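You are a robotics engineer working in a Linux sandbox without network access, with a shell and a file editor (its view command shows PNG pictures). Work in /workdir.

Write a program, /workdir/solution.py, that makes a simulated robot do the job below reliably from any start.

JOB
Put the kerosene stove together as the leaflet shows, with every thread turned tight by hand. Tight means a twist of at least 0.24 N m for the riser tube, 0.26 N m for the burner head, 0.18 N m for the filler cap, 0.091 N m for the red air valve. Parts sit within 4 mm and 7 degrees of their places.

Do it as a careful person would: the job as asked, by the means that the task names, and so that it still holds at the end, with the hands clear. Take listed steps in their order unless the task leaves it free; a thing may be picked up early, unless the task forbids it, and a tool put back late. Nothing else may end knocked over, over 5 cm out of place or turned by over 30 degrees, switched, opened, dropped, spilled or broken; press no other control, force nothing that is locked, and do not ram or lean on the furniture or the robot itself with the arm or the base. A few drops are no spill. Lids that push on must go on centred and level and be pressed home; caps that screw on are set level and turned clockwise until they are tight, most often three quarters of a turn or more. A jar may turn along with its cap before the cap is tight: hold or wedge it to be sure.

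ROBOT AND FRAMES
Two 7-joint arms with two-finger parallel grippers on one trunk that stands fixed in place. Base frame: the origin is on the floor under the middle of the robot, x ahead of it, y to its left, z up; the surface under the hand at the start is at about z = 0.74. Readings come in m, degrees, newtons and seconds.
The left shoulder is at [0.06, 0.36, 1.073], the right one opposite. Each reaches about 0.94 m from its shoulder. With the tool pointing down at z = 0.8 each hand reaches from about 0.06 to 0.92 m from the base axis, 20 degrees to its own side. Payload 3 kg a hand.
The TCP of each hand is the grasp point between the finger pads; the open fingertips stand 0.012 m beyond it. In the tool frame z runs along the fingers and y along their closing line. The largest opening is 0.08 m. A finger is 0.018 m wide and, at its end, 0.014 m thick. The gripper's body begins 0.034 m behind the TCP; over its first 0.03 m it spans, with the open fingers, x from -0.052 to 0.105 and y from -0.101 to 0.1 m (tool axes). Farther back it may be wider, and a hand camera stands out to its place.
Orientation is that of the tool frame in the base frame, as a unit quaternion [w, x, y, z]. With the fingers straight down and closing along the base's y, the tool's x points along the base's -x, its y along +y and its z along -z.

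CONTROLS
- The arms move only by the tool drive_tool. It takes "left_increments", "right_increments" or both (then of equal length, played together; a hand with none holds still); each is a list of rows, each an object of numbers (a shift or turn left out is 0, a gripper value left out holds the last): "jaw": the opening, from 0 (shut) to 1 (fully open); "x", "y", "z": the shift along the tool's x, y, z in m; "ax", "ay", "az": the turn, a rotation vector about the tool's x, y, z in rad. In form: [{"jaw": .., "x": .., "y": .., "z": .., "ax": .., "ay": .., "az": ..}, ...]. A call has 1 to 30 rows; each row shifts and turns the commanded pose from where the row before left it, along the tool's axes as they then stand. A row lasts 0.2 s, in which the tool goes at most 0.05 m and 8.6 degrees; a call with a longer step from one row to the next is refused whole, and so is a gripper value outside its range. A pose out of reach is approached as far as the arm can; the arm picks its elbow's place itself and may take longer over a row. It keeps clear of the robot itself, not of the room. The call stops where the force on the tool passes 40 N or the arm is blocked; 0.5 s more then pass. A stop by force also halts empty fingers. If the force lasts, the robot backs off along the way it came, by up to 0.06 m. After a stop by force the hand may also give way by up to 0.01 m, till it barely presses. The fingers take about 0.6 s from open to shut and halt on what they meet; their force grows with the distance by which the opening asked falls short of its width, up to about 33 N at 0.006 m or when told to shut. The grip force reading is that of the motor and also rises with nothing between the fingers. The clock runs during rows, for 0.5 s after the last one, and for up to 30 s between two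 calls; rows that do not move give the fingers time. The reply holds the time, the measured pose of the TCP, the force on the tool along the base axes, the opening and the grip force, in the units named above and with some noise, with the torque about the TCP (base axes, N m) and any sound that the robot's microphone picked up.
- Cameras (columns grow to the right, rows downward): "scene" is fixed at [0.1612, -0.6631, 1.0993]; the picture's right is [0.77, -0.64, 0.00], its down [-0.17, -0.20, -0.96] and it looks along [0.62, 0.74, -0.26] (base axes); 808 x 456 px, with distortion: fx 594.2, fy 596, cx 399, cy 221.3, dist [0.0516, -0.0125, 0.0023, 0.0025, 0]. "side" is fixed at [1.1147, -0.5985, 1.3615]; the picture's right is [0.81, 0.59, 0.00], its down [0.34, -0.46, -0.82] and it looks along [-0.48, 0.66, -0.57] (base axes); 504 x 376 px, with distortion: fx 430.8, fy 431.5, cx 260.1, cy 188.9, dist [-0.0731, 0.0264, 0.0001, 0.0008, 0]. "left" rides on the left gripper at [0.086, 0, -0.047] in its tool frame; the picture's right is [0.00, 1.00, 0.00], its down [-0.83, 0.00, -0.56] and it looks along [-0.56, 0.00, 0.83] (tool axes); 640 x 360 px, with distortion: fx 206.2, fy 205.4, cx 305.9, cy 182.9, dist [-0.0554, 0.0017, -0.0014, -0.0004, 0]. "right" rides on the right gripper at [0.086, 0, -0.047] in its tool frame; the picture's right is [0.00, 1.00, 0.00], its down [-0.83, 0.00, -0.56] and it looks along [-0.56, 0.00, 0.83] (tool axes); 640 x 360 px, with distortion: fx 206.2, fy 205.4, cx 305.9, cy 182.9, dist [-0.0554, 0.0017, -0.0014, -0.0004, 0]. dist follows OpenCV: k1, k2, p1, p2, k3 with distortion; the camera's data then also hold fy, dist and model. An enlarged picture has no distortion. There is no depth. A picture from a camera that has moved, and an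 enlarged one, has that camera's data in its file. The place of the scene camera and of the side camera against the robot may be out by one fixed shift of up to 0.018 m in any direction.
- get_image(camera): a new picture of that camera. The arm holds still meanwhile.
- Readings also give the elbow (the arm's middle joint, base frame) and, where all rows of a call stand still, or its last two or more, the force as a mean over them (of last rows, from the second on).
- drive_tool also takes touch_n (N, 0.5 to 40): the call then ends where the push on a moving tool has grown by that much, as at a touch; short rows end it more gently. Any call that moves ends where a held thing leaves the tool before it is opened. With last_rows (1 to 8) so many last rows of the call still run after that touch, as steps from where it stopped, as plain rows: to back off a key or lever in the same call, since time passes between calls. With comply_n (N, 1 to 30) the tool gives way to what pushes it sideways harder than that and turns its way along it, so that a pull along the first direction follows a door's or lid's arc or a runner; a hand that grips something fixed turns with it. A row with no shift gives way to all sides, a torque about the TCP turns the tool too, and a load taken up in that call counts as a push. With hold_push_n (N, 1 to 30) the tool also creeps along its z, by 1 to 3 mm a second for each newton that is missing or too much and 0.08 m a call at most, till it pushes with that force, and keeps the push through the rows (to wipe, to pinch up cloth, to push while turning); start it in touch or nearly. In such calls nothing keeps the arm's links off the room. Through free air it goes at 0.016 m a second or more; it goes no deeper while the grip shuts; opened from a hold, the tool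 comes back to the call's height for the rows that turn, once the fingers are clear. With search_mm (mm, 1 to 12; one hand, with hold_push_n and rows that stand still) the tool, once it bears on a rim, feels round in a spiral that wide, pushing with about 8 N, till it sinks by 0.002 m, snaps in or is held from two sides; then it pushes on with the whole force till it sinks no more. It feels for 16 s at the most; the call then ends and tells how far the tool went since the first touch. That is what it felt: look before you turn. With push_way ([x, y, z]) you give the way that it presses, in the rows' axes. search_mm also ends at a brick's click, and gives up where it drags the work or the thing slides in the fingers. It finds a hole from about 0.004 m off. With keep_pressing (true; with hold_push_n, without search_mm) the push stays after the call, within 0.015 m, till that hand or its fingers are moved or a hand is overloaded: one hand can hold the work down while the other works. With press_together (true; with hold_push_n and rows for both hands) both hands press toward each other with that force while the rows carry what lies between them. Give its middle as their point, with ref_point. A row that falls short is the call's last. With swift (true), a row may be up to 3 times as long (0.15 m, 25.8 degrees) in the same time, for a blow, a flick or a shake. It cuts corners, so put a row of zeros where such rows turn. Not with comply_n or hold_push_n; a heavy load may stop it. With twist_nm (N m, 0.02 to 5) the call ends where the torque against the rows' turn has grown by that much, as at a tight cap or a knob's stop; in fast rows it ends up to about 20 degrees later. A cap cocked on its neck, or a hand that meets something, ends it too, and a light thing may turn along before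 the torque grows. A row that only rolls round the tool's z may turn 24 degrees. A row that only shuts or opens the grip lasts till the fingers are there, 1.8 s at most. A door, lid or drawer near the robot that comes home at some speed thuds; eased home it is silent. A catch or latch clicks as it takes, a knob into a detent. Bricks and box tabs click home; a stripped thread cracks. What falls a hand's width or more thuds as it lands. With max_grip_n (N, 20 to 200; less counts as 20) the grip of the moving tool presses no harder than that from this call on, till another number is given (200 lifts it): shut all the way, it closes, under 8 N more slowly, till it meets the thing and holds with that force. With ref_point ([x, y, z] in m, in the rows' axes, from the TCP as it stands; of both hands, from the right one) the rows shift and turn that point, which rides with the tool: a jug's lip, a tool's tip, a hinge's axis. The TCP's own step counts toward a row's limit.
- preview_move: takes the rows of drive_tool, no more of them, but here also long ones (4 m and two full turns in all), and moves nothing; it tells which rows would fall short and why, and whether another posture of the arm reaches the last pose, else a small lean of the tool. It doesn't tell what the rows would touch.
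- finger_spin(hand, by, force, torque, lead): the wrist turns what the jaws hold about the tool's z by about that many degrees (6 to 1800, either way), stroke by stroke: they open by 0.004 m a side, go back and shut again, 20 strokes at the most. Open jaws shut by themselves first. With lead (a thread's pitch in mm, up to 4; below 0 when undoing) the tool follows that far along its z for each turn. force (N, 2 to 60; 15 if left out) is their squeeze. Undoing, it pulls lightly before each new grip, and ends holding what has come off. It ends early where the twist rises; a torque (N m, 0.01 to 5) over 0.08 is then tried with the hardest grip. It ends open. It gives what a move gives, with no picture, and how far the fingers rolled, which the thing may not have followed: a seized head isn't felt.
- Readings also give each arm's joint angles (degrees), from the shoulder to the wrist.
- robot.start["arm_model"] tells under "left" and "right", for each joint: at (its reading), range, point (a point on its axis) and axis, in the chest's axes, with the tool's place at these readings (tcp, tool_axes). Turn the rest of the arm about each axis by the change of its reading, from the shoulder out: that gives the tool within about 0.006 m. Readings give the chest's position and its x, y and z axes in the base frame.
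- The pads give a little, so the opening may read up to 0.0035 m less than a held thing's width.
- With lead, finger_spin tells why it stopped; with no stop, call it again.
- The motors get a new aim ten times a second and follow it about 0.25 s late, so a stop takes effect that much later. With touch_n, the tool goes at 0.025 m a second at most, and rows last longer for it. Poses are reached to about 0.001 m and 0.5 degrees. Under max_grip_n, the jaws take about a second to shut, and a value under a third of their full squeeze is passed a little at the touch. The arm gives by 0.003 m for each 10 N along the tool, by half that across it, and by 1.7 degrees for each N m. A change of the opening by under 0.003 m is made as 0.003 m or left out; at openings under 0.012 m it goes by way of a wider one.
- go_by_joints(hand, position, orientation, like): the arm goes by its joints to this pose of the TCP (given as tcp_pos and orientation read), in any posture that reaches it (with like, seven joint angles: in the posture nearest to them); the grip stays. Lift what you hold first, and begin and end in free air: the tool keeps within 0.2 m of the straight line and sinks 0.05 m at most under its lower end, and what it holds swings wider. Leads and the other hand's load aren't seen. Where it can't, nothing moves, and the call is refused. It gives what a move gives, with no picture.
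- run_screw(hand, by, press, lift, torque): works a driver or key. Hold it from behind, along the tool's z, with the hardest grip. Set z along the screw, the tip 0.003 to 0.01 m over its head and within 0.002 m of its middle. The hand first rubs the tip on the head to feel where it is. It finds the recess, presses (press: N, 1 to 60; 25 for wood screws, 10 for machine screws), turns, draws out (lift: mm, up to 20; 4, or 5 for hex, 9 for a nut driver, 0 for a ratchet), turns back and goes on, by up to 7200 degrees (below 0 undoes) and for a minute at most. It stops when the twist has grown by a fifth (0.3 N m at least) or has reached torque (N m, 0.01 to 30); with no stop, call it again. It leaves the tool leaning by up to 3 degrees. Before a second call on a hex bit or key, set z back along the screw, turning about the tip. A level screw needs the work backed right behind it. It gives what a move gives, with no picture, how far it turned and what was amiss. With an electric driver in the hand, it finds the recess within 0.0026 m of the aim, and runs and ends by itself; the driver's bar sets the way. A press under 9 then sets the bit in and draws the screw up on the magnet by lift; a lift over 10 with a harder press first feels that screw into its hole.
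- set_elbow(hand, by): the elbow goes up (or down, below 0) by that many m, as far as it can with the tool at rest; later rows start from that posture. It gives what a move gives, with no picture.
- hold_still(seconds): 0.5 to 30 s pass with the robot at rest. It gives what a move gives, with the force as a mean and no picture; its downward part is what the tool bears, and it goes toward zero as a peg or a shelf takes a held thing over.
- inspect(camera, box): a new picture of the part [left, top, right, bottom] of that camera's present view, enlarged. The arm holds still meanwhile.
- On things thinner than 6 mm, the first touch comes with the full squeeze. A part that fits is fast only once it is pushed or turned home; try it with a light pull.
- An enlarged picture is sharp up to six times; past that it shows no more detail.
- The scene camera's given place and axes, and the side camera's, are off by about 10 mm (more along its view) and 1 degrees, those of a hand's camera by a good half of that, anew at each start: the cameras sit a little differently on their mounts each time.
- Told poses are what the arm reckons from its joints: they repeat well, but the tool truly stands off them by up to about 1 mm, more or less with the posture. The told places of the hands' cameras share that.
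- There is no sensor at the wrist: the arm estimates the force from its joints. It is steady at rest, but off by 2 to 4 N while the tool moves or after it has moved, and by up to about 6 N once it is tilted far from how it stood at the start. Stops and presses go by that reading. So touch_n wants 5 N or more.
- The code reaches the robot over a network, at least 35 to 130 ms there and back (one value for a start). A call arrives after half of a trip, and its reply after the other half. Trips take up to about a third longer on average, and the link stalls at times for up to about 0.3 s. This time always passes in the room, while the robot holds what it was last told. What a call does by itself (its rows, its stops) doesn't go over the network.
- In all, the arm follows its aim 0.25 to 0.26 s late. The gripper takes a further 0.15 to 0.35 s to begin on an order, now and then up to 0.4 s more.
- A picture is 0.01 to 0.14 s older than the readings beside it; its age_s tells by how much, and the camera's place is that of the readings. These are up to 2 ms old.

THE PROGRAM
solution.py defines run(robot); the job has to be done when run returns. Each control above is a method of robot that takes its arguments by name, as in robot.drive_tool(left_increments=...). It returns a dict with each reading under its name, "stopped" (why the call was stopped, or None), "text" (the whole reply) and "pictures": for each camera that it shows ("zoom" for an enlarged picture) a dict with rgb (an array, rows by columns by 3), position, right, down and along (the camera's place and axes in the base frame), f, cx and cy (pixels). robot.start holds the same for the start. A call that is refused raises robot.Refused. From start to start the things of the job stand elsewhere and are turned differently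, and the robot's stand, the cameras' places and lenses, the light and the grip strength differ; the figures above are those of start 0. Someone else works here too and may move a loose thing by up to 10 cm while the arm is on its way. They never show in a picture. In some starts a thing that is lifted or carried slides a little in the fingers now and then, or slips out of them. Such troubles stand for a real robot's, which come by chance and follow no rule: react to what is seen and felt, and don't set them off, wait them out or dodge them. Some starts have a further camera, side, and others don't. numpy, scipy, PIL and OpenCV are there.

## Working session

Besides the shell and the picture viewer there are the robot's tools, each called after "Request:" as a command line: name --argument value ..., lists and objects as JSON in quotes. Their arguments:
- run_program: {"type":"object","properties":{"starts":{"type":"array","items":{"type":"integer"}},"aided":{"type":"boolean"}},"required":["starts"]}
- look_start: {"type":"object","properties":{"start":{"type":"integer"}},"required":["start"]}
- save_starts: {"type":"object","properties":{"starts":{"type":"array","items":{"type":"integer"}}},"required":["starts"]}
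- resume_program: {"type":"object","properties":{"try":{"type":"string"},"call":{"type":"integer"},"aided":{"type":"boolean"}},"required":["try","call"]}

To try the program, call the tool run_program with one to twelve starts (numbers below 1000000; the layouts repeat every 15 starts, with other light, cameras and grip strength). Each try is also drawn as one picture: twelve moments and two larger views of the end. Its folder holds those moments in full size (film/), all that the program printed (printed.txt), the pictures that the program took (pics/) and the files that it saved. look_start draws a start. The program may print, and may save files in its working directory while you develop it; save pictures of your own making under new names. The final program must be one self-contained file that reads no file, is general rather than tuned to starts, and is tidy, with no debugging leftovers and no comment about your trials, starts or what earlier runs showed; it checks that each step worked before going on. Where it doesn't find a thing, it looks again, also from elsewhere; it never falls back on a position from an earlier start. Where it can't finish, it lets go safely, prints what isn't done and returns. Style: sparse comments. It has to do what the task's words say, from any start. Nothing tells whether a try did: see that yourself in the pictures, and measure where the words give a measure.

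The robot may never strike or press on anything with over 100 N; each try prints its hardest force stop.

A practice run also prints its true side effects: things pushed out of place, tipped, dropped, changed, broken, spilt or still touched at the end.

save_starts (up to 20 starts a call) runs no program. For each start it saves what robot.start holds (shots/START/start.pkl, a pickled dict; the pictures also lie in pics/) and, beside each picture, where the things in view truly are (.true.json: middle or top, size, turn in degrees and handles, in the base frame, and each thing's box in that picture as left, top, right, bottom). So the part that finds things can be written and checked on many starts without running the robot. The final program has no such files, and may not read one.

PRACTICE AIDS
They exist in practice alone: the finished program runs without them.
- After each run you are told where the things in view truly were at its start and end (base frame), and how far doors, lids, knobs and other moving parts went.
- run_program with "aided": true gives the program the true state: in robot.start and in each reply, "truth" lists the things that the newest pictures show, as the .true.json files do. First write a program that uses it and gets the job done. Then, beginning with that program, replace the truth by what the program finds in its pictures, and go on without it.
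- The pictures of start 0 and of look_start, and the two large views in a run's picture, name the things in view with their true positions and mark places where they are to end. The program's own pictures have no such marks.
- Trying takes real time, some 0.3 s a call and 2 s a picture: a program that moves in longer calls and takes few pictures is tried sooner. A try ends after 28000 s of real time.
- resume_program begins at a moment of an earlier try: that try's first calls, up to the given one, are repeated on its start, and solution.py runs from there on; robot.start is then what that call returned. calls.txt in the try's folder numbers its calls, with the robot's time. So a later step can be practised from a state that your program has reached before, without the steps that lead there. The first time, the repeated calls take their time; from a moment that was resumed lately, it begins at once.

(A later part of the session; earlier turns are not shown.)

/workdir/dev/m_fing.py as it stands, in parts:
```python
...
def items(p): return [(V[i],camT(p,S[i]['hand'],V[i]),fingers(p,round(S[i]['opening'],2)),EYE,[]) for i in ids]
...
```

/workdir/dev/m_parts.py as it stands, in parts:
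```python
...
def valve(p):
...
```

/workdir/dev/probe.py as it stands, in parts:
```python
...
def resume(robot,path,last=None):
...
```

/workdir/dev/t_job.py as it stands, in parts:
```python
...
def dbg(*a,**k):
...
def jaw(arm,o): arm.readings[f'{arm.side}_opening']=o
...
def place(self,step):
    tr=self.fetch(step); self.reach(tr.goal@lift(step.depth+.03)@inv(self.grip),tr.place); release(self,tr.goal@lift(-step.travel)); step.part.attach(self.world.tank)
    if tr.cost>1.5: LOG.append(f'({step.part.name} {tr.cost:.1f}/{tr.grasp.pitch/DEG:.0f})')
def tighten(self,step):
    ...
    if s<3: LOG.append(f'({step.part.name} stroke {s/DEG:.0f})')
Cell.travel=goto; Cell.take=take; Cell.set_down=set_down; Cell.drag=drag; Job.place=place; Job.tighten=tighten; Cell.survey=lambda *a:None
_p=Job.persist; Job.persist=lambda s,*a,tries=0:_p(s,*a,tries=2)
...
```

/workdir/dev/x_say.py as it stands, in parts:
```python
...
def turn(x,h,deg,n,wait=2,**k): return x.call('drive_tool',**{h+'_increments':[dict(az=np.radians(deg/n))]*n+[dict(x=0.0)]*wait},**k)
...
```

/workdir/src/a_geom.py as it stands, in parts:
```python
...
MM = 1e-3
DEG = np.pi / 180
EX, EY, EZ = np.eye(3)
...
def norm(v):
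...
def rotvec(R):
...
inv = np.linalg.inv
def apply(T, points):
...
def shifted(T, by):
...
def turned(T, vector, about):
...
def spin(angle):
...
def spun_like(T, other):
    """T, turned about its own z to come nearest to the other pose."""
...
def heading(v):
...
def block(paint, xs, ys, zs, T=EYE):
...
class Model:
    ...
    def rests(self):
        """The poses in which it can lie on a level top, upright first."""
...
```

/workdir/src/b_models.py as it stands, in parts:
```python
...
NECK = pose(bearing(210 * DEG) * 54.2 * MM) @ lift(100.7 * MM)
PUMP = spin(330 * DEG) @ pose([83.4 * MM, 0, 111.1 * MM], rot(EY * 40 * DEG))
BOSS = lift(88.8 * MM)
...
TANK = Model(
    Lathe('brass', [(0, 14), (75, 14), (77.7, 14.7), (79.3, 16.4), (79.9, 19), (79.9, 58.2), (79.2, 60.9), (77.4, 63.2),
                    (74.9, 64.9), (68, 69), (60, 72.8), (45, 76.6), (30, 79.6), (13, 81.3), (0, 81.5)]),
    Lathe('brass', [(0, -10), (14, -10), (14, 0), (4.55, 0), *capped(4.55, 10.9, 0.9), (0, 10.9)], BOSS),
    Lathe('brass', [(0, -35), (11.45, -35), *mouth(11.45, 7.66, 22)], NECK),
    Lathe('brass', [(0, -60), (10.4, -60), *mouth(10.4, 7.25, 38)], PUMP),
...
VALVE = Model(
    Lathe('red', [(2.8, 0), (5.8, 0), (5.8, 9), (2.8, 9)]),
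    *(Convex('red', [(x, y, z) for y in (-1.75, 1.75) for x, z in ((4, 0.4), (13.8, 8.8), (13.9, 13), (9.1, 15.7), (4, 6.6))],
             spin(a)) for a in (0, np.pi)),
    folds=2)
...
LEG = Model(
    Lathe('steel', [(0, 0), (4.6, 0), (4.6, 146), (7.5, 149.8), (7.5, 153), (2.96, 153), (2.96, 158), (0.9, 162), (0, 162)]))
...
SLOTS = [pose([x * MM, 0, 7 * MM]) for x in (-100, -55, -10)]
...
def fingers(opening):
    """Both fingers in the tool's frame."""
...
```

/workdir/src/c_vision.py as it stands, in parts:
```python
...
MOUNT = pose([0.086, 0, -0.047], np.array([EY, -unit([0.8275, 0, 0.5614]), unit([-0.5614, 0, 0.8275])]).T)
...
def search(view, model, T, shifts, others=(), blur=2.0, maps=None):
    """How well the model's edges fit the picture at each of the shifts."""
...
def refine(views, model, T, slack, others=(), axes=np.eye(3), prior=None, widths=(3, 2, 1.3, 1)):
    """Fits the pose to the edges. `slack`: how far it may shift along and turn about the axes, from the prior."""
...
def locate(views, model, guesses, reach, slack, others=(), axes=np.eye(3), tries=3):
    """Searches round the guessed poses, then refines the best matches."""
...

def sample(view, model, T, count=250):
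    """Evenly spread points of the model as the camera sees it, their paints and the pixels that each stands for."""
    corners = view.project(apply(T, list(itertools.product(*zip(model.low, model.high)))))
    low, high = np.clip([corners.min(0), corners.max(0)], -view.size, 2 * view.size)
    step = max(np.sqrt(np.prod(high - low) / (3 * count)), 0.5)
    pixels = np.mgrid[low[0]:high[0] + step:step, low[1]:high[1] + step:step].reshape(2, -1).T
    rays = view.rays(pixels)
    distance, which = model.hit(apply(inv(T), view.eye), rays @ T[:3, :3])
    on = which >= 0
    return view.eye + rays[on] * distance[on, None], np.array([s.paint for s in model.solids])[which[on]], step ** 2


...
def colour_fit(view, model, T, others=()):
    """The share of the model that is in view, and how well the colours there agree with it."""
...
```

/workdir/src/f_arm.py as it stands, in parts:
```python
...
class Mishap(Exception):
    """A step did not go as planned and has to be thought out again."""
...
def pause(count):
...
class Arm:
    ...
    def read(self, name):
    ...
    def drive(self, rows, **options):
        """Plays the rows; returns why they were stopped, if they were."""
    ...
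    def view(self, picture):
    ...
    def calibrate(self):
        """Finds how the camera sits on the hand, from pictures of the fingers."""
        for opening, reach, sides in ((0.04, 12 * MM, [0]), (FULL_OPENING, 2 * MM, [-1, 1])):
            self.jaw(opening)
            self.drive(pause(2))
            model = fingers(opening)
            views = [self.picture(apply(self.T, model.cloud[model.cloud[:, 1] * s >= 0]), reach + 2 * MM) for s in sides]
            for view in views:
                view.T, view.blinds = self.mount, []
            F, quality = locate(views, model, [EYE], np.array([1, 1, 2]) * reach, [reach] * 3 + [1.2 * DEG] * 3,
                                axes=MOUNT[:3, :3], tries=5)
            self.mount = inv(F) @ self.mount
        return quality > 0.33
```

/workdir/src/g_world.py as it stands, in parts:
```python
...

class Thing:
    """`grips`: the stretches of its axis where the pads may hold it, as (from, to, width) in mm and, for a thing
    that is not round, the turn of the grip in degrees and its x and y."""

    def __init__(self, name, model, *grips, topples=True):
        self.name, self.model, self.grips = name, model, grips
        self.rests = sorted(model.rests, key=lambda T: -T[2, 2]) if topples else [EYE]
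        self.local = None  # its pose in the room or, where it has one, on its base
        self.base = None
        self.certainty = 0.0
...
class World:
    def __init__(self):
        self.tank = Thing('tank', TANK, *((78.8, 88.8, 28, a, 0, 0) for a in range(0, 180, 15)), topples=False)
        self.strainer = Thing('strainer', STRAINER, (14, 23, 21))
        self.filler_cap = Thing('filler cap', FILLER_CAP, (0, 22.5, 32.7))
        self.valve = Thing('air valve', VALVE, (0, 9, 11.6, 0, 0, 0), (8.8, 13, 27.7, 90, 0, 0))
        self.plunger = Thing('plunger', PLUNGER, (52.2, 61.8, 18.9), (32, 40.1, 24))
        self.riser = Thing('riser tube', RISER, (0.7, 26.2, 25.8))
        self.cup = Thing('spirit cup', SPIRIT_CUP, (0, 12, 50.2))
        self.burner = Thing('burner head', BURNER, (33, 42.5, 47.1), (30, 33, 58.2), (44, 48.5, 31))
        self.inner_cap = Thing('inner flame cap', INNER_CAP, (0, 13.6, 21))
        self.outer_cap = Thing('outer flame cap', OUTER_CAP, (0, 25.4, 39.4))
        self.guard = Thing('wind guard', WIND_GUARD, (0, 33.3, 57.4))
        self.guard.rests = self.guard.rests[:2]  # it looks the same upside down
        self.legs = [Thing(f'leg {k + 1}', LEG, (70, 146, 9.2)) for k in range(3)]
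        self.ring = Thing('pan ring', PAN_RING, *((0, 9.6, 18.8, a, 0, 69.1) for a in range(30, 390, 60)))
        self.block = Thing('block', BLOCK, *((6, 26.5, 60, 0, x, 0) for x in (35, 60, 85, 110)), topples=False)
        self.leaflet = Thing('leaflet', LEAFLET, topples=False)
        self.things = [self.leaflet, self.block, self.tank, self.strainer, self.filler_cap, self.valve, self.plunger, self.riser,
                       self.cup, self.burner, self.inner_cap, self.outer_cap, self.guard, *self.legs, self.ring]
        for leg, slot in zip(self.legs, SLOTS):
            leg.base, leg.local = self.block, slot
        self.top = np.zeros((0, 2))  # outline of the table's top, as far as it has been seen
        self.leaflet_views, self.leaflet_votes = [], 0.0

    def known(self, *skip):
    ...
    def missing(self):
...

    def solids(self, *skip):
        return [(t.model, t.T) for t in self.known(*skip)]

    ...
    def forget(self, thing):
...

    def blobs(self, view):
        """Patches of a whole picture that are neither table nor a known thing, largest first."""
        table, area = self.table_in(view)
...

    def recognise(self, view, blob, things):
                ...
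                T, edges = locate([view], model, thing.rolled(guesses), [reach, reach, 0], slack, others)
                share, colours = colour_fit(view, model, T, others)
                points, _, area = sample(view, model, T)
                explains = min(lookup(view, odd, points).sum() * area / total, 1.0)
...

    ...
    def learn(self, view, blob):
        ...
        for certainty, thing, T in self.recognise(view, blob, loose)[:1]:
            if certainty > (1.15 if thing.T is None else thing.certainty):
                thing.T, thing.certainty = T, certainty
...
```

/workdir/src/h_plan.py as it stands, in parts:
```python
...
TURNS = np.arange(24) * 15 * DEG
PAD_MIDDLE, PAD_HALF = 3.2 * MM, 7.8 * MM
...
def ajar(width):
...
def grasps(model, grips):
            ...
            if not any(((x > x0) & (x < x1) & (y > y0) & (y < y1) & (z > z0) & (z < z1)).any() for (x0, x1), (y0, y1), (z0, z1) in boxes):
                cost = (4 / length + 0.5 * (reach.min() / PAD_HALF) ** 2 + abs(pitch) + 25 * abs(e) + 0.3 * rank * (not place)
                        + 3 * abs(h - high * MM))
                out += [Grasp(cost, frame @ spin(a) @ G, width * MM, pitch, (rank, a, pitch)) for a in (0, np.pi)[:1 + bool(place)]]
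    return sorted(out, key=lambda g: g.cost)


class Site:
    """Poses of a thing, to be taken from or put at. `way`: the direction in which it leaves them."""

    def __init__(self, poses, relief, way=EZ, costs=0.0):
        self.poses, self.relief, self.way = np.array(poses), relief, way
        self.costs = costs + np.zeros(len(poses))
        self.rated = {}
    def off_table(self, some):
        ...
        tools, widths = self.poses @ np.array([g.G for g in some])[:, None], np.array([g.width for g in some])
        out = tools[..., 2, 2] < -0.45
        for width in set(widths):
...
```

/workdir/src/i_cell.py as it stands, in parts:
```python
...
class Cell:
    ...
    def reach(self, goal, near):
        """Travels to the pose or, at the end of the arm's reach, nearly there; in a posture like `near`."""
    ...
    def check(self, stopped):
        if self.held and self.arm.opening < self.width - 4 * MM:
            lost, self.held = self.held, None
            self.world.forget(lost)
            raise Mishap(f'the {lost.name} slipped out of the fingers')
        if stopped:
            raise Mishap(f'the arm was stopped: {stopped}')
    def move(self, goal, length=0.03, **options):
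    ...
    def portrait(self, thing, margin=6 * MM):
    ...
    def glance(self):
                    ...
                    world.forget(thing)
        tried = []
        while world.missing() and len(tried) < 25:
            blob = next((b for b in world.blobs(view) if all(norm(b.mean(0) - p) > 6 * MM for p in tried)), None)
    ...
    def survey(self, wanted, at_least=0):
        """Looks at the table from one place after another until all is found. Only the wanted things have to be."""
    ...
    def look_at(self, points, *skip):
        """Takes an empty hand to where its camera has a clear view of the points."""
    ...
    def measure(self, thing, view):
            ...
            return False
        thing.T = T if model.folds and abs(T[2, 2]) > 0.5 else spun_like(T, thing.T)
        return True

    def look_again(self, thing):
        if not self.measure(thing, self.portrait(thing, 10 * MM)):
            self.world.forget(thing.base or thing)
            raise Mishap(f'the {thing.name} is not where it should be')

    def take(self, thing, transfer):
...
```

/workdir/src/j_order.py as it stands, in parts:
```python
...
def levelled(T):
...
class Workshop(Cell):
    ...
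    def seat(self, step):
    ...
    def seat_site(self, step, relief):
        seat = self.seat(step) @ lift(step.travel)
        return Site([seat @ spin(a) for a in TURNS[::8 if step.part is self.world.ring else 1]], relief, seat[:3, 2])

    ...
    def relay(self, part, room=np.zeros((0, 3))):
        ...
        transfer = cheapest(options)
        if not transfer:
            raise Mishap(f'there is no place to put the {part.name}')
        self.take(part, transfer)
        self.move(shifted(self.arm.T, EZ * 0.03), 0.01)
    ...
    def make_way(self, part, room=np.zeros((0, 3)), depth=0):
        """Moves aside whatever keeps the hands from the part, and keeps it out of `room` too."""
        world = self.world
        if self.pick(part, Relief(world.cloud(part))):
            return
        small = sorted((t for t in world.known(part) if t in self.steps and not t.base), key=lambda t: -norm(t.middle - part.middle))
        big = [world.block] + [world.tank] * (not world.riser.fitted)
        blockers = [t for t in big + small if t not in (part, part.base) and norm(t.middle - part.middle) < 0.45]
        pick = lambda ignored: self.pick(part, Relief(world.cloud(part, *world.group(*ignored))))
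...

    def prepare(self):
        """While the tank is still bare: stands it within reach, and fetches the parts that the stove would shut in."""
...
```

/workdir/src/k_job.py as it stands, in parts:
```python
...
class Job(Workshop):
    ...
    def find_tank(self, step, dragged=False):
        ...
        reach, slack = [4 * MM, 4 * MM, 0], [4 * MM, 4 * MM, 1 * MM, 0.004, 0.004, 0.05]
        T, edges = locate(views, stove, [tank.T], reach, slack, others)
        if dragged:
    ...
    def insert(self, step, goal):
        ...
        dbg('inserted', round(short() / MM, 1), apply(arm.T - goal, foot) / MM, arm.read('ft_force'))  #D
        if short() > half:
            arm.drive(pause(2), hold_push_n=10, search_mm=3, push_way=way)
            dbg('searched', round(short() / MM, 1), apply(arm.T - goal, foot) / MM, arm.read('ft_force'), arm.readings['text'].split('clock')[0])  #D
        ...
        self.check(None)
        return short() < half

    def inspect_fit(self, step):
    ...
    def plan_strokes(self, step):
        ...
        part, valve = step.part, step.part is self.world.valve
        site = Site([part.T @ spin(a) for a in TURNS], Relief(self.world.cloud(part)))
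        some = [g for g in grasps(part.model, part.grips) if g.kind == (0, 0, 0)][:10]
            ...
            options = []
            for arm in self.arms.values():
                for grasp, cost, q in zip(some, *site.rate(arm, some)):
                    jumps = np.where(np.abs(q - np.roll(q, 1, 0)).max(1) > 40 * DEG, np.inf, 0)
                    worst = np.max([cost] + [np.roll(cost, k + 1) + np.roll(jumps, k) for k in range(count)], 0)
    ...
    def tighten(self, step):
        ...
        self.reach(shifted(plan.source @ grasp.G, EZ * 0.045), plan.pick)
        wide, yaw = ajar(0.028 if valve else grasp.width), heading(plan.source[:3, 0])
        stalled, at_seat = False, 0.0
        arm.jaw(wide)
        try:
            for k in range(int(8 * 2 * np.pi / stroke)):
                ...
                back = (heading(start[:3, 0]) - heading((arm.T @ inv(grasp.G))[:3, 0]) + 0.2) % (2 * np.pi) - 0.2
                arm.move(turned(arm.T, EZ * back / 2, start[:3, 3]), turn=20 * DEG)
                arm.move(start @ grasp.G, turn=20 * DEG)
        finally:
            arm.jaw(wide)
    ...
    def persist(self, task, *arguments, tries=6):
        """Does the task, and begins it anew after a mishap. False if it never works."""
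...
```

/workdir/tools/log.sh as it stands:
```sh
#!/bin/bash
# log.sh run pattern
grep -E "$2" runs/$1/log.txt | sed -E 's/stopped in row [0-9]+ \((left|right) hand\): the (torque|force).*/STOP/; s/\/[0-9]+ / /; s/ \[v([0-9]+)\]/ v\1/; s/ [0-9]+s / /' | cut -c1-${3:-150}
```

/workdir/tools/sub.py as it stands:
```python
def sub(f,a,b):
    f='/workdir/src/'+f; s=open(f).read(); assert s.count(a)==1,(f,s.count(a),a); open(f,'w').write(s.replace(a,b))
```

```bash
cd /workdir; for r in 018_start2 018_start5 018_start14 022_start33 022_start37 022_start45; do echo $r; tools/log.sh $r 'take air|in hand air' 150; done; sed -n '/def rests/,/^    def [a-z_]*(self[,)]/p' src/a_geom.py | head -60
```

```text
018_start2
#215 take air valve left 6.12 pitch -70 [0. 11.61 8.59] lean 20 20 goal [776.08 278.2 745.78] 90 
#232 in hand air valve 0.49 0.49 [4.57 -0.08 -2.84] [0.03 1.77 0.08] v26
#239 take air valve left 2.84 pitch 60 [0. 11.37 10.6 ] lean 31 60 goal [682.83 97.37 856.86] 0 
#258 in hand air valve 0.44 0.44 [-1.44 -0.01 1.16] [0.27 -0.73 -0.47] v29
018_start5
#251 take air valve left 2.67 pitch 50 [0. 11.05 12.56] lean 40 50 goal [612.65 -29.33 857.22] 0 
#275 in hand air valve 0.53 0.53 [-1.15 0.01 1.59] [0.15 -0.77 -0.18] v29
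018_start14
#221 take air valve left 6.4 pitch 90 [0. 10.2 13.5] lean 0 0 goal [652.15 420. 745.78] 90 
#242 in hand air valve 0.42 0.42 [1.26 0.1 -1.41] [0. 1.62 0.05] v27
#249 take air valve left 2.67 pitch 50 [0. 11.05 12.56] lean 39 50 goal [794.98 132.79 856.72] 0 
#269 in hand air valve 0.4 0.39 [-1.08 0.13 1.27] [0.2 0.7 -0.23] v30
022_start33
#282 take air valve left 6.14 pitch 70 [0. 11.61 8.59] lean 21 20 goal [626.08 -171.8 745.78] 90 
#304 in hand air valve 0.51 0.51 [-0.23 0.11 0.38] [-0.04 -0.21 0.11] v32
#311 take air valve left 2.87 pitch 60 [0. 11.37 10.6 ] lean 29 60 goal [733.27 194.64 856.16] 0 
#331 in hand air valve 0.51 0.51 [-1. -0.02 1.06] [-0.17 -0.31 0.29] v35
022_start37
#289 take air valve left 2.8 pitch 50 [0. 11.05 12.56] lean 40 50 goal [759.76 97.83 856.43] 0 
#312 in hand air valve 0.54 0.54 [0.26 0.03 0.17] [0.35 -0.65 -0.41] v33
022_start45
#247 take air valve left 2.58 pitch 50 [0. 11.05 12.56] lean 42 50 goal [614.31 8.25 856.13] 0 
#269 in hand air valve 0.55 0.55 [-0.29 0.08 0.71] [0.48 -1.62 -0.57] v24
    def rests(self):
        """The poses in which it can lie on a level top, upright first."""
        out = [EYE]
        for side in [EYE, spin(np.pi / 2)][:1 + (self.folds == 2)]:
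            hull, weight = ConvexHull(apply(side, self.corners)[:, 1:]), self.cloud.mean(0)[1:]
            for ends, (ny, nz, offset) in zip(hull.points[hull.simplices], hull.equations):
                along = (ends - weight) @ [nz, -ny]
                if ny < 1e-6 and nz > -0.9 and np.ptp(along) > 0.3 * self.radius and along.min() < 2 * MM and along.max() > -2 * MM:
                    out.append(pose(-offset * EZ, rot(EX * np.arccos(np.clip(-nz, -1, 1)))) @ side)
        return out
```

```bash
cd /workdir; tools/log.sh 022_start45 '' 200 | awk -F'[# ]' '$2>520 && $2<600' | grep -vE ' tank ' | head -40; grep -E '^ *(57[6-9]|58[0-2])\b' runs/022_start45/calls.txt | cut -c1-330
```

```text
#523 gripped 25.2 25.8 31.9 [1.4 -0.4 0.2] 
#524 twist 180 -1.0 [3.5 0.3 6.9] 0.16 25.2 None 
#531 fitted riser tube 0.62 0.85 [0.08 -0.05 3.76] 0.5 v59
#537 twist 76 -0.2 [0.8 1.5 0.3] 0.1 25.2 STOP
#540 twist 12 -0.1 [2.5 2. 0.2] -0.02 25.2 None 
#541 twist 20 0.0 [0.1 1.9 -2.1] 0.13 25.2 STOP
#544 twist 12 0.0 [0.1 1. 0. ] 0.03 25.2 None 
#545 twist 60 -0.5 [-1.4 2.1 6. ] 0.04 25.2 None 
#552 fitted riser tube 0.63 0.83 [0.09 -0.11 3.09] 0.5 v61
#556 twist 49 -0.2 [0.5 -0.4 -1. ] 0.16 25.2 STOP
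#559 twist 12 0.2 [-0.7 0.3 -0.8] -0.02 25.2 None 
#560 twist 119 -0.7 [1.4 0.4 5.8] -0.09 25.2 None 
#567 fitted riser tube 0.66 0.84 [0.02 -0.06 2.26] 0.4 v63
#573 twist 22 -0.1 [0.6 0.9 0.2] 0.26 25.2 STOP
#576 twist 12 0.0 [1.2 0. -0.8] -0.03 25.2 None 
#577 twist 147 -0.4 [-0.7 5.3 8.4] 0.05 25.2 None 
#580 STOP drive_tool STOP
#584 fitted riser tube 0.62 0.87 [-0.01 0.02 1.73] 0.6 v65
#590 twist 120 -0.5 [1. -0.7 -2.5] 0.18 25.2 STOP
#593 twist 12 0.0 [1. -0.5 -1.5] -0.03 25.2 None 
#594 twist 48 -0.2 [-3.6 2.8 4.5] 0.01 25.2 None 
576 862.5 s drive_tool
577 870.5 s drive_tool
578 872.1 s drive_tool
579 873.7 s drive_tool
580 875.1 s drive_tool
581 876.2 s drive_tool
582 876.3 s inspect
```

```bash
cd /workdir; cat runs/0{16,17,18,19,22}_*/log.txt 2>/dev/null | grep ' blob ' | python3 -c "
import sys,re,collections
d=collections.defaultdict(list); none=0
for l in sys.stdin:
    m=re.search(r\"\('(.*?)', ([\d.]+), \(\[([\d.]+)\",l)
    if m: d[m[1]].append((float(m[2]),round(float(m[3]))))
    else: none+=1
for k,v in d.items(): print(k,len(v),sorted(v)[:6],sorted(v)[len(v)//2])
print(none)
"; tools/log.sh 022_start36 'blob' 120 | sed -n 14,40p
```

```text
tank 13 [(1.34, 746), (1.34, 746), (1.4, 746), (1.56, 621), (1.76, 662), (1.76, 703)] (1.76, 703)
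pan ring 15 [(1.77, 771), (1.77, 777), (1.81, 776), (1.82, 683), (1.82, 812), (1.83, 812)] (1.85, 811)
filler cap 14 [(1.54, 728), (1.58, 729), (1.58, 729), (1.7, 689), (1.73, 812), (1.77, 816)] (1.83, 616)
outer flame cap 13 [(1.52, 708), (1.77, 706), (1.8, 687), (1.81, 609), (1.82, 610), (1.82, 764)] (1.83, 656)
spirit cup 13 [(1.72, 725), (1.75, 607), (1.75, 733), (1.76, 762), (1.78, 762), (1.78, 836)] (1.79, 762)
strainer 14 [(1.37, 1026), (1.81, 710), (1.86, 568), (1.86, 569), (1.86, 569), (1.89, 663)] (1.9, 772)
air valve 17 [(1.17, 876), (1.51, 824), (1.56, 860), (1.57, 843), (1.57, 843), (1.59, 808)] (1.63, 934)
block 13 [(1.73, 796), (1.75, 821), (1.76, 821), (1.76, 829), (1.77, 822), (1.8, 814)] (1.82, 821)
wind guard 13 [(1.75, 849), (1.75, 850), (1.76, 849), (1.81, 665), (1.81, 665), (1.83, 666)] (1.84, 611)
riser tube 14 [(1.5, 717), (1.5, 717), (1.52, 718), (1.57, 601), (1.62, 593), (1.62, 662)] (1.65, 710)
plunger 13 [(1.77, 695), (1.78, 952), (1.79, 824), (1.8, 824), (1.82, 824), (1.86, 804)] (1.86, 842)
inner flame cap 14 [(1.35, 807), (1.65, 838), (1.74, 823), (1.76, 877), (1.78, 640), (1.78, 808)] (1.83, 630)
burner head 13 [(1.5, 882), (1.53, 882), (1.53, 882), (1.7, 959), (1.71, 865), (1.72, 901)] (1.74, 922)
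46
#48 blob [605.49 -369.58] 675 ('spirit cup', 1.75, ([607.06, -371.53, 742.56]), 0) 
#49 blob [557.94 137.79] 104 None 
#50 blob [949.35 -333.64] 28 None 
#55 blob [972.53 -330.04] 147 ('plunger', 1.78, ([952.34, -332.91, 772.23]), 0) 
#133 blob [1164.62 114.07] 1281 None 
#139 blob [1023.64 -342.29] 87 None 
#155 blob [568.37 32.1 ] 237 None 
#168 blob [608.73 109.07] 226 None 
#173 blob [601.98 -229.68] 156 None 
#178 blob [1144.32 -282.41] 2554 None 
#184 blob [565.18 84.64] 47 None 
#189 blob [651.88 167.13] 406 None 
#195 blob [1030.23 -265.63] 251 None 
#202 blob [588.16 113.38] 261 None 
#209 blob [628.99 109.12] 456 None 
#216 blob [608.49 109.44] 227 None 
#221 blob [601.51 -229.89] 141 None 
#226 blob [1142.97 -281.69] 2506 None 
#232 blob [564.8 85.32] 44 None 
#237 blob [651.76 166.61] 395 None 
#243 blob [1030.59 -265.61] 243 None 
#250 blob [588. 113.84] 263 None 
#270 blob [1165.86 113.73] 1293 None 
#276 blob [1020.49 -339.01] 76 ('strainer', 1.37, ([1026.03, -330.74, 749.24]), 75) 
```

```bash
cd /workdir; cat > /tmp/e.py <<'E'
exec(open('tools/sub.py').read())
# aliases
sub('c_vision.py','''def sample(view, model, T, count=250):''','''def best_third(view, model, T, slack, others):
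    """Fits a thing that looks much the same after a third of a turn."""
    return max((refine([view], model, T @ spin(a * DEG), slack, others) for a in (0, 120, 240)), key=lambda f: f[1])


def sample(view, model, T, count=250):''')
sub('g_world.py','''                share, colours = colour_fit(view, model, T, others)
''','''                if thing is self.tank:
                    T, edges = best_third(view, model, T, slack, others)
                share, colours = colour_fit(view, model, T, others)
''')
sub('g_world.py','''        self.plunger = Thing(''','''        self.valve.rests = self.valve.rests[:3:2]  # it doesn't stay on the edge of a wing
        self.plunger = Thing(''')
sub('g_world.py','''    def solids(self, *skip):''','''    def doubtful(self):
        return [t for t in self.things[1:] if t.local is None or not t.base and t.certainty < SURE]

    def solids(self, *skip):''')
sub('g_world.py','''class Thing:
''','''LIKELY, SURE = 1.15, 1.45  # how well a picture has to match a thing


class Thing:
''')
sub('g_world.py','(1.15 if thing.T is None','(LIKELY if thing.T is None')
sub('g_world.py','''    def blobs(self, view):''','''    def find_legs(self, view):
        """Looks for missing legs in their holes in the block."""
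        for leg, slot in zip(self.legs, SLOTS):
            if leg.local is None and self.block.T is not None and norm(self.block.middle - view.eye) < 0.45:
                edges = locate([view], LEG, [self.block.T @ slot], [3 * MM, 3 * MM, 0], [2 * MM] * 3 + [0.03] * 3, self.solids())[1]
                dbg('slot', leg.name, round(edges, 2))  #D
                if edges > 0.3:
                    leg.base, leg.local = self.block, slot

    def blobs(self, view):''')
sub('i_cell.py','''        tried = []
        while world.missing() and''','''        world.find_legs(view)
        tried = []
        while world.doubtful() and''')
sub('i_cell.py','''        thing.T = T if model.folds and abs(T[2, 2]) > 0.5 else spun_like(T, thing.T)
''','''        thing.T = T if model.folds and abs(T[2, 2]) > 0.5 else spun_like(T, thing.T)
        thing.certainty = max(thing.certainty, edges + 0.5 * colours + 0.6)
''')
sub('i_cell.py','''            self.world.forget(thing.base or thing)
''','''            self.world.forget(thing.base or thing)
            self.world.forget(thing)
''')
sub('i_cell.py','''        if self.held and self.arm.opening < self.width - 4 * MM:
            lost, self.held = self.held, None
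            self.world.forget(lost)
            raise Mishap(f'the {lost.name} slipped out of the fingers')
''','''        thing = self.held
        if thing and self.arm.opening < self.width - min(4 * MM, self.width / 2):
            self.arm.drive(pause(4))
            self.width = self.arm.opening
            dbg('slipped', thing.name, self.width / MM)  #D
            if self.width > 1.2 * MM:
                raise Mishap(f'the {thing.name} has turned in the fingers')
            self.held = None
            self.world.forget(thing)
            raise Mishap(f'the {thing.name} slipped out of the fingers')
''')
# planning
sub('h_plan.py','''    """Poses of a thing, to be taken from or put at. `way`: the direction in which it leaves them."""

    def __init__(self, poses, relief, way=EZ, costs=0.0):
        self.poses, self.relief, self.way = np.array(poses), relief, way
''','''    """Poses of a thing, to be taken from or put at. `way`: the direction in which it leaves them;
    `lean`: how far the hand may lean there."""

    def __init__(self, poses, relief, way=EZ, costs=0.0, lean=63 * DEG):
        self.poses, self.relief, self.way, self.lean = np.array(poses), relief, way, lean
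''')
sub('h_plan.py','tools[..., 2, 2] < -0.45','tools[..., 2, 2] < -np.cos(self.lean)')
sub('h_plan.py','''                cost = (4 / length + 0.5 * (reach.min() / PAD_HALF) ** 2 + abs(pitch) + 25 * abs(e) + 0.3 * rank * (not place)
                        + 3 * abs(h - high * MM))
''','''                lean = 2.5 * abs(abs(pitch) - 85 * DEG) if model is VALVE and rank else abs(pitch)  # a low wing needs upright fingers
                _, aside, ahead = apply(inv(G @ MOUNT), -0.04 * EZ)
                unseen = abs(aside) > 0.88 * ahead or model is LEG and pitch < -50 * DEG  # the seat, by the hand's camera
                cost = (4 / length + 0.5 * (reach.min() / PAD_HALF) ** 2 + lean + 25 * abs(e) + 0.3 * rank * (not place)
                        + 3 * abs(h - high * MM) + 3 * unseen)
''')
sub('j_order.py','''        return Site([seat @ spin(a) for a in TURNS[::8 if step.part is self.world.ring else 1]], relief, seat[:3, 2])''',
'''        return Site([seat @ spin(a) for a in TURNS[::8 if step.part is self.world.ring else 1]], relief, seat[:3, 2], lean=95 * DEG)''')
sub('j_order.py','''        blockers = [t for t in big + small if t not in (part, part.base) and norm(t.middle - part.middle) < 0.45]''',
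'''        blockers = [t for t in big + small if t in world.known(part, part.base) and norm(t.middle - part.middle) < 0.45]''')
sub('j_order.py','''        if not transfer:
            raise Mishap(f'the {part.name} cannot be reached')''','''        if not transfer:
            world.forget(part)
            raise Mishap(f'the {part.name} cannot be reached')''')
sub('j_order.py','''    def prepare(self):''','''    def study_tank(self):
        tank = self.world.tank
        self.survey([tank])
        self.look_at(apply(tank.T, [T[:3, 3] for T in (NECK, PUMP, BOSS)]), tank)
        self.look_again(tank)
        T, edges = best_third(self.portrait(tank), TANK, tank.T, [2 * MM] * 3 + [0.02] * 3, self.world.solids(tank))
        dbg('study', round(edges, 2), round(heading((inv(tank.T) @ T)[:3, 0]) / DEG), T[:3, 3] / MM, round(np.arccos(T[2, 2]) / DEG, 1))  #D
        tank.T = T

    def prepare(self):''')
sub('j_order.py','''        world = self.world
        for _ in range(10):''','''        world = self.world
        self.study_tank()
        for _ in range(10):''')
# job
sub('k_job.py','locate(views, stove, [tank.T], reach','locate(views, stove, [levelled(tank.T)], reach')
sub('k_job.py','''        if short() > half:
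''','''        if short() > (5 if step.part is self.world.strainer else 2.5) * MM:
''')
sub('k_job.py','''        return short() < half
''','''        return -3.5 * MM < short() < half
''')
sub('k_job.py','''        site = Site([part.T @ spin(a) for a in TURNS], Relief''','''        site = Site([spun_like(self.seat(step), part.T) @ spin(a) for a in TURNS], Relief''')
sub('k_job.py','''        wide, yaw = ajar(0.028 if valve else grasp.width), heading(plan.source[:3, 0])''','''        wide, yaw = ajar(0.028) if valve else grasp.width + 9 * MM, heading(plan.source[:3, 0])''')
sub('k_job.py','''        arm.jaw(wide)
        try:''','''        arm.jaw(max(wide, ajar(grasp.width)))
        try:''')
sub('k_job.py','''                arm.move(turned(arm.T, EZ * back / 2, start[:3, 3]), turn=20 * DEG)
                arm.move(start @ grasp.G, turn=20 * DEG)
''','''                count = int(abs(back) / (20 * DEG)) + 1
                self.check(arm.drive([{'az': -back / count}] * count))
''')
sub('k_job.py','''        for arm in self.arms.values():
            arm.calibrate()
''','''        for arm in self.arms.values():
            self.persist(arm.calibrate, tries=3)
''')
sub('f_arm.py','''        """Finds how the camera sits on the hand, from pictures of the fingers."""
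''','''        """Finds how the camera sits on the hand, from pictures of the fingers."""
        self.mount = MOUNT
''')
sub('f_arm.py','''        return quality > 0.33
''','''        dbg('calibrated', self.side, round(quality, 2), (self.mount - MOUNT)[:3, 3] / MM, rotvec(self.mount[:3, :3] @ MOUNT[:3, :3].T) / DEG)  #D
        if quality < 0.3:
            self.move(turned(shifted(self.T, EZ * 0.03), EZ * 25 * DEG, self.T[:3, 3]))
            raise Mishap(f'the {self.side} fingers are not to be made out')
''')
E
python3 /tmp/e.py; sed -i 's/Cell.survey=lambda \*a:None/Cell.survey=lambda *a:None; Workshop.study_tank=lambda s:None; World.forget=lambda *a:None/; s/if tr.cost>1.5: LOG/if tr.cost>1.5 or step.part.name=="air valve": LOG/' dev/t_job.py; TMO=560 tools/par.sh dev/t_job.py $(seq 0 14) | cut -c1-420
```

```text
0 OK 24 (air valve 2.0/-90); make way plunger [block]; shift block [822, -273] [807, -378] 0 []; relay riser tube r8.6 to [ 0.67 -0.53] tilt 90; (riser tube 1.8/50); shift block [807, -378] [822, -273] 0 []
2 OK 16 relay air valve l4.3 to [0.78 0.29] tilt 90; (air valve 1.8/90); relay riser tube l3.7 to [0.63 0.26] tilt 10
4 OK 14 (air valve 2.0/90); relay riser tube r3.3 to [ 0.69 -0.26] tilt 10; make way burner head [block]; shift block [827, -203] [827, -233] 0 []; (burner head 4.0/-50); shift block [827, -233] [827, -203] 0 []
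6 OK 13 shift tank [617, 32] [662, 2] 0 []; (air valve 2.1/80); (riser tube 1.8/60)
8 OK 16 shift tank [800, 68] [710, 83] -35 []; relay inner flame cap l3.0 to [0.66 0.32] tilt 0; (air valve 2.1/-80); relay riser tube l3.9 to [0.65 0.59] tilt 90; (burner head 2.2/40)
10 OK 18 (air valve 2.1/-90); relay plunger r1.5 to [ 0.64 -0.1 ] tilt 0; relay riser tube l3.8 to [ 0.65 -0.11] tilt 90; make way inner flame cap [block]; shift block [820, -195] [760, -300] 0 []; (inner flame cap 1.5/-30); shift block [760, -300] [820, -195] 0 []
12 OK 28 make way inner flame cap [plunger]; relay plunger r1.0 to [0.72 0.09] tilt 0; relay inner flame cap r2.6 to [ 0.62 -0.51] tilt 0; relay air valve l4.3 to [0.62 0.04] tilt 90; (air valve 1.8/-90); (riser tube 1.9/-70); make way burner head [block]; shift block [819, -393] [819, -288] 0 []; (burner head 2.3/-40); shift block [819, -288] [819, -393] 0 []
14 OK 10 (air valve 2.7/80); relay riser tube r3.4 to [ 0.72 -0.35] tilt 90; (burner head 1.6/40)
1 OK 34 make way spirit cup [tank]; shift tank [674, -19] [659, 71] 0 [strainer]; relay strainer l1.2 to [0.63 0.21] tilt 0; make way air valve [tank]; shift tank [659, 71] [659, -4] 0 []; relay spirit cup r2.0 to [ 0.69 -0.5 ] tilt 0; (filler cap 1.6/10); (air valve 1.8/-90); (riser tube 1.9/50); (burner head 2.1/-30)
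3 OK 18 shift tank [814, 177] [784, 177] -35 []; (air valve 2.3/90); (plunger 1.8/-30); relay riser tube r3.2 to [ 0.62 -0.2 ] tilt 90; make way burner head [block]; shift block [820, -195] [700, -315] 15 []; (burner head 1.8/-40); (inner flame cap 1.8/-40); shift block [700, -315] [820, -195] -15 []
5 OK 13 relay outer flame cap r2.1 to [0.69 0.2 ] tilt 0; (filler cap 1.9/-30); (air valve 2.2/-90); (riser tube 2.2/-60)
7 OK 14 make way riser tube [tank]; shift tank [750, 183] [780, 153] 35 []; (air valve 1.9/-90); (riser tube 2.5/40); make way burner head [block]; shift block [820, -95] [820, -20] -35 []; (burner head 2.2/40); shift block [820, -20] [820, -95] 35 []
9 OK 15 make way burner head [tank]; shift tank [657, 133] [657, 103] 0 []; relay burner head l3.1 to [ 0.64 -0.1 ] tilt 0; (air valve 2.0/90); (plunger 1.6/-50); (riser tube 1.8/-70)
11 OK 11 (air valve 1.9/90); (riser tube 2.0/40); make way inner flame cap [block]; shift block [830, -359] [800, -389] 35 []; make way outer flame cap [block]; shift block [800, -389] [770, -419] 15 []; shift block [770, -419] [830, -359] -50 []
13 OK 11 shift tank [729, 22] [729, 7] -15 []; (air valve 1.9/-80); (plunger 1.6/30); (riser tube 1.9/-70); (inner flame cap 1.7/-30); make way outer flame cap [block]; shift block [820, -295] [790, -445] 0 []; shift block [790, -445] [820, -295] 0 []
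```

```bash
cd /workdir; cat > /tmp/e.py <<'E'
exec(open('tools/sub.py').read())
sub('h_plan.py','''                lean = 2.5 * abs(abs(pitch) - 85 * DEG) if model is VALVE and rank else abs(pitch)  # a low wing needs upright fingers
''','''                by_wings = model is VALVE and rank  # only upright fingers get down to the wings of the lying valve
                lean = 2.5 * abs(abs(pitch) - 85 * DEG) + (pitch > 0) if by_wings else abs(pitch)
''')
E
python3 /tmp/e.py; cat tools/build.sh; cat > dev/r.py <<'E'
def run(robot): resume(robot,'/workdir/runs/022_start46/ck/238.pkl','air valve')
E
tools/build.sh dev/rec.py dev/probe.py dev/r.py; ls runs/022_start46/ck
```

```text
#!/bin/bash
# build.sh [dev files...]
cd /workdir; cat src/*.py "$@" > solution.py; python3 -m py_compile solution.py && rm -rf __pycache__ && wc -l solution.py
2183 solution.py
112.pkl
14.pkl
146.pkl
238.pkl
272.pkl
54.pkl
77.pkl
```

Request:
resume_program --try "022_start46" --call 238 --aided true

```text
start 46: the program ran to its end; ended at 626 s after 162 calls; force stops 0; side effects: none; picture: runs/023_start46/film.png
truly, at the start (base frame, m): stove tank middle [0.673, -0.028, 0.798], turned -6.0 degrees; fuel strainer middle [0.662, 0.118, 0.751], turned 45.0 degrees; pump plunger middle [0.837, -0.446, 0.772], turned -157.0 degrees; copper spirit cup middle [0.816, -0.045, 0.746], turned -155.0 degrees; inner flame cap middle [0.586, -0.222, 0.747], turned 35.0 degrees; outer flame cap middle [0.655, -0.267, 0.753], turned 172.0 degrees; wind guard middle [0.73, -0.197, 0.757], turned 87.0 degrees; stove leg middle [0.812, -0.214, 0.828], turned -91.0 degrees; stove leg middle [0.811, -0.259, 0.828], turned -91.0 degrees; stove leg middle [0.81, -0.304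, 0.828], turned -91.0 degrees; pan ring middle [0.78, 0.297, 0.747], turned -47.0 degrees; filler cap middle [0.813, 0.041, 0.756], turned 152.0 degrees; red air valve middle [0.806, 0.119, 0.746], turned -84.0 degrees; riser tube middle [0.595, -0.277, 0.753], turned -106.0 degrees; burner head middle [0.862, -0.147, 0.77], turned 82.0 degrees; parts block middle [0.81, -0.314, 0.753], turned -91.0 degrees
truly, at the end (base frame, m): stove tank middle [0.672, -0.028, 0.798], turned -6.0 degrees; fuel strainer middle [0.624, -0.041, 0.837], turned 143.0 degrees; pump plunger middle [0.837, -0.446, 0.772], turned -157.0 degrees; copper spirit cup middle [0.689, -0.435, 0.746], turned -51.0 degrees; inner flame cap middle [0.586, -0.222, 0.747], turned 35.0 degrees; outer flame cap middle [0.655, -0.267, 0.753], turned 172.0 degrees; wind guard middle [0.73, -0.197, 0.757], turned 87.0 degrees; stove leg middle [0.812, -0.214, 0.828], turned -91.0 degrees; stove leg middle [0.811, -0.259, 0.828], turned -91.0 degrees; stove leg middle [0.81, -0.304, 0.828], turned -91.0 degrees; pan ring middle [0.78, 0.297, 0.747], turned -47.0 degrees; filler cap middle [0.624, -0.041, 0.845], turned -33.0 degrees; red air valve middle [0.624, -0.041, 0.861], turned 167.0 degrees; riser tube middle [0.595, -0.277, 0.753], turned -106.0 degrees; burner head middle [0.862, -0.147, 0.77], turned 82.0 degrees; parts block middle [0.81, -0.314, 0.753], turned -91.0 degrees
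Mishap: something on the table has moved.
Mishap: the air valve slipped out of the fingers.
['plunger', 'riser tube', 'spirit cup', 'burner head', 'inner flame cap', 'outer flame cap', 'wind guard', 'leg 1', 'leg 2', 'leg 3', 'pan ring']
```

```bash
cd /workdir; tools/log.sh 023_start46 '' 170 | head -50
```

```text
#238 CHECKPOINT carry_out air valve 
#238 take air valve left 1.86 pitch -90 [0. 10.2 13.5] lean 0 90 goal [622.2 -40.97 856.33] 0 
#243 gone air valve v1
#244 blob [1092.23 -291.01] 284 None 
#245 blob [718.85 47.89] 1467 None 
#246 blob [856.49 129.27] 369 ('air valve', 1.6, ([860.56, 129.97, 746.1 ]), 91) 
#246 MISHAP something on the table has moved 
#246 take air valve left 4.15 pitch 60 [0. 11.37 10.6 ] lean 31 60 goal [622.2 -40.97 856.33] 0 
#253 measure air valve 0.55 0.95 [-0.89 -1. 1.05] [865.37 134.38 747.15] v2
#255 at grasp [-0.4 0.24 0.05] [-0.3 0.7 -1. ] 
#257 table -0.5 [-0.1 0.8 -1. ] 
#258 gripped 26.6 27.7 30.3 [-0.3 0.6 -1.3] 
#261 STOP go_by_joints stopped (left hand): the held thing left the tool; the commanded pose is now the measured one heard: thud 
#262 slipped air valve 0.0 
#262 MISHAP the air valve slipped out of the fingers 
#269 blob [649.4 91.37] 123 ('air valve', 1.79, ([650.85, 91.38, 747.5 ]), 1) 
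#269 take air valve right 3.09 pitch -40 [0. 2.06 18.95] lean 41 40 goal [622.2 -40.97 856.33] 0 
#280 measure air valve 0.57 0.93 [-0.74 1.58 0.23] [650.17 92.93 739.88] v3
#282 at grasp [-0.6 -0.8 0.42] [-2. 0.2 1.1] 
#288 table 0.3 [-0.8 0.3 0.4] 
#289 gripped 27.0 27.7 30.2 [-1. 0. 0.9] 
#295 in hand air valve 0.45 0.43 [0.61 -0.03 -0.6 ] [0.21 1.27 0.18] v4
#297 tank 0.55 [2. 1.01 0.17] [-0.38 0.19 -0.39] [674.22 -17.35 740.53] v5
#302 above [0.09 -0.39 -0.15] [-1. 1.1 0.2] 
#304 inserted -0.6 [-0.05 0.18 -0.56] [-2.1 1.4 0.5] 
#309 fitted air valve 0.55 0.74 [-0.34 -0.02 2.03] 0.9 v6
#309 CHECKPOINT tighten air valve 
#309 tighten air valve right 0.96 180 [0. 0. 14.2] 
#315 tank 0.55 [-0.25 -0.37 -0.14] [0.17 -0.11 0.3 ] [673.97 -17.72 740.39] v7
#316 fitted air valve 0.44 0.86 [0.27 0.55 3.32] 3.1 v8
#318 at grasp [0.11 0.62 0.06] [0.9 2.1 3.2] 
#320 gripped 11.2 11.6 29.9 [0.5 1.3 3.1] 
#321 twist 180 -0.4 [-2.2 0.5 4.4] 0.1 11.2 None 
#326 tank 0.53 [0.13 -0.28 0.2 ] [-0.08 0.14 -0.12] [674.1 -18. 740.59] v9
#327 fitted air valve 0.4 0.89 [-0.17 -0.16 2.27] 0.5 v10
#330 twist 179 -0.4 [-1.6 0.6 6.3] 0.03 11.2 None 
#335 tank 0.55 [-0.01 -0.21 0.08] [-0.01 -0.01 0.03] [674.1 -18.21 740.67] v11
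#336 fitted air valve 0.44 0.88 [-0.31 0.06 1.79] 0.8 v12
#342 twist 180 -0.4 [-3. -0.8 5.1] 0.11 11.2 None 
#347 tank 0.56 [0.12 0.07 0.05] [0.04 -0.01 -0.02] [674.22 -18.14 740.73] v13
#348 fitted air valve 0.43 0.86 [-0.5 0.05 1.3 ] 0.6 v14
#351 twist 180 -0.4 [1.7 3.6 4.5] 0.03 11.5 None 
#356 tank 0.55 [-0.15 -0.04 -0.12] [-0.02 0.05 0.05] [674.07 -18.18 740.6 ] v15
#357 fitted air valve 0.46 0.85 [-0.23 0.19 1.08] 1.3 v16
#360 twist 180 -0.4 [-1.8 1.6 7.1] 0.03 11.5 None 
#365 dragged? 0.63 0.63 -0.0544171222412977 
#365 tank 0.56 [0.01 -0.11 -0.22] [-0. -0.01 -0.04] [674.08 -18.29 740.38] v17
#366 fitted air valve 0.45 0.85 [-0.1 0.22 0.87] 1.5 v18
#371 twist 180 -0.5 [-1.1 -0.2 5.4] 0.08 11.2 None 
#376 dragged? 0.63 0.63 -0.03367064801060112 
```

```bash
cd /workdir; grep CHECKPOINT runs/022_start45/log.txt | cut -c1-60 | head -9; cat > dev/r.py <<'E'
def run(robot): resume(robot,'/workdir/runs/022_start45/ck/247.pkl','riser tube')
E
tools/build.sh dev/rec.py dev/probe.py dev/r.py
```

```text
#14 11s/15 CHECKPOINT survey 
#59 82s/163 CHECKPOINT prepare 
#59 82s/200 CHECKPOINT carry_out strainer 
#95 152s/260 CHECKPOINT carry_out filler cap 
#126 193s/317 CHECKPOINT tighten filler cap 
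#247 377s/617 CHECKPOINT carry_out air valve 
#279 422s/679 CHECKPOINT tighten air valve 
#384 580s/950 CHECKPOINT carry_out plunger 
#444 667s/1073 CHECKPOINT carry_out riser tube 
2183 solution.py
```

Request:
resume_program --try "022_start45" --call 247 --aided true

```text
start 45: the program ran to its end; ended at 1104 s after 510 calls; force stops 0; side effects: none; picture: runs/024_start45/film.png
truly, at the start (base frame, m): stove tank middle [0.661, 0.035, 0.798], turned 9.0 degrees; fuel strainer middle [0.607, 0.347, 0.751], turned -23.0 degrees; pump plunger middle [0.927, -0.201, 0.772], turned -29.0 degrees; copper spirit cup middle [0.837, -0.08, 0.746], turned -127.0 degrees; inner flame cap middle [0.748, -0.201, 0.747], turned -142.0 degrees; outer flame cap middle [0.806, 0.093, 0.753], turned 67.0 degrees; wind guard middle [0.655, -0.272, 0.757], turned 46.0 degrees; stove leg middle [0.822, -0.173, 0.828], turned -90.0 degrees; stove leg middle [0.822, -0.218, 0.828], turned -90.0 degrees; stove leg middle [0.822, -0.263, 0.828], turned -90.0 degrees; pan ring middle [0.77, 0.266, 0.747], turned 103.0 degrees; filler cap middle [0.748, 0.417, 0.756], turned -87.0 degrees; red air valve middle [0.598, 0.395, 0.746], turned 83.0 degrees; riser tube middle [0.66, -0.126, 0.753], turned 138.0 degrees; burner head middle [0.639, -0.362, 0.77], turned 11.0 degrees; parts block middle [0.822, -0.273, 0.753], turned -90.0 degrees
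truly, at the end (base frame, m): stove tank middle [0.656, 0.035, 0.798], turned 8.0 degrees; fuel strainer middle [0.613, 0.011, 0.837], turned 44.0 degrees; pump plunger middle [0.733, 0.012, 0.85], turned -42.0 degrees; copper spirit cup middle [0.837, -0.08, 0.746], turned -127.0 degrees; inner flame cap middle [0.748, -0.201, 0.747], turned -142.0 degrees; outer flame cap middle [0.806, 0.093, 0.753], turned 67.0 degrees; wind guard middle [0.655, -0.272, 0.757], turned 46.0 degrees; stove leg middle [0.805, -0.281, 0.828], turned -90.0 degrees; stove leg middle [0.805, -0.326, 0.828], turned -90.0 degrees; stove leg middle [0.805, -0.371, 0.828], turned -90.0 degrees; pan ring middle [0.77, 0.266, 0.747], turned 103.0 degrees; filler cap middle [0.612, 0.011, 0.845], turned -3.0 degrees; red air valve middle [0.612, 0.011, 0.861], turned 36.0 degrees; riser tube middle [0.655, 0.044, 0.849], turned 78.0 degrees; burner head middle [0.639, -0.362, 0.77], turned 11.0 degrees; kerosene stove leaflet middle [1.012, 0.097, 0.873], turned -89.0 degrees
Mishap: the air valve stands proud of its seat.
Mishap: the air valve has turned in the fingers.
['spirit cup', 'burner head', 'inner flame cap', 'outer flame cap', 'wind guard', 'leg 1', 'leg 2', 'leg 3', 'pan ring']
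```

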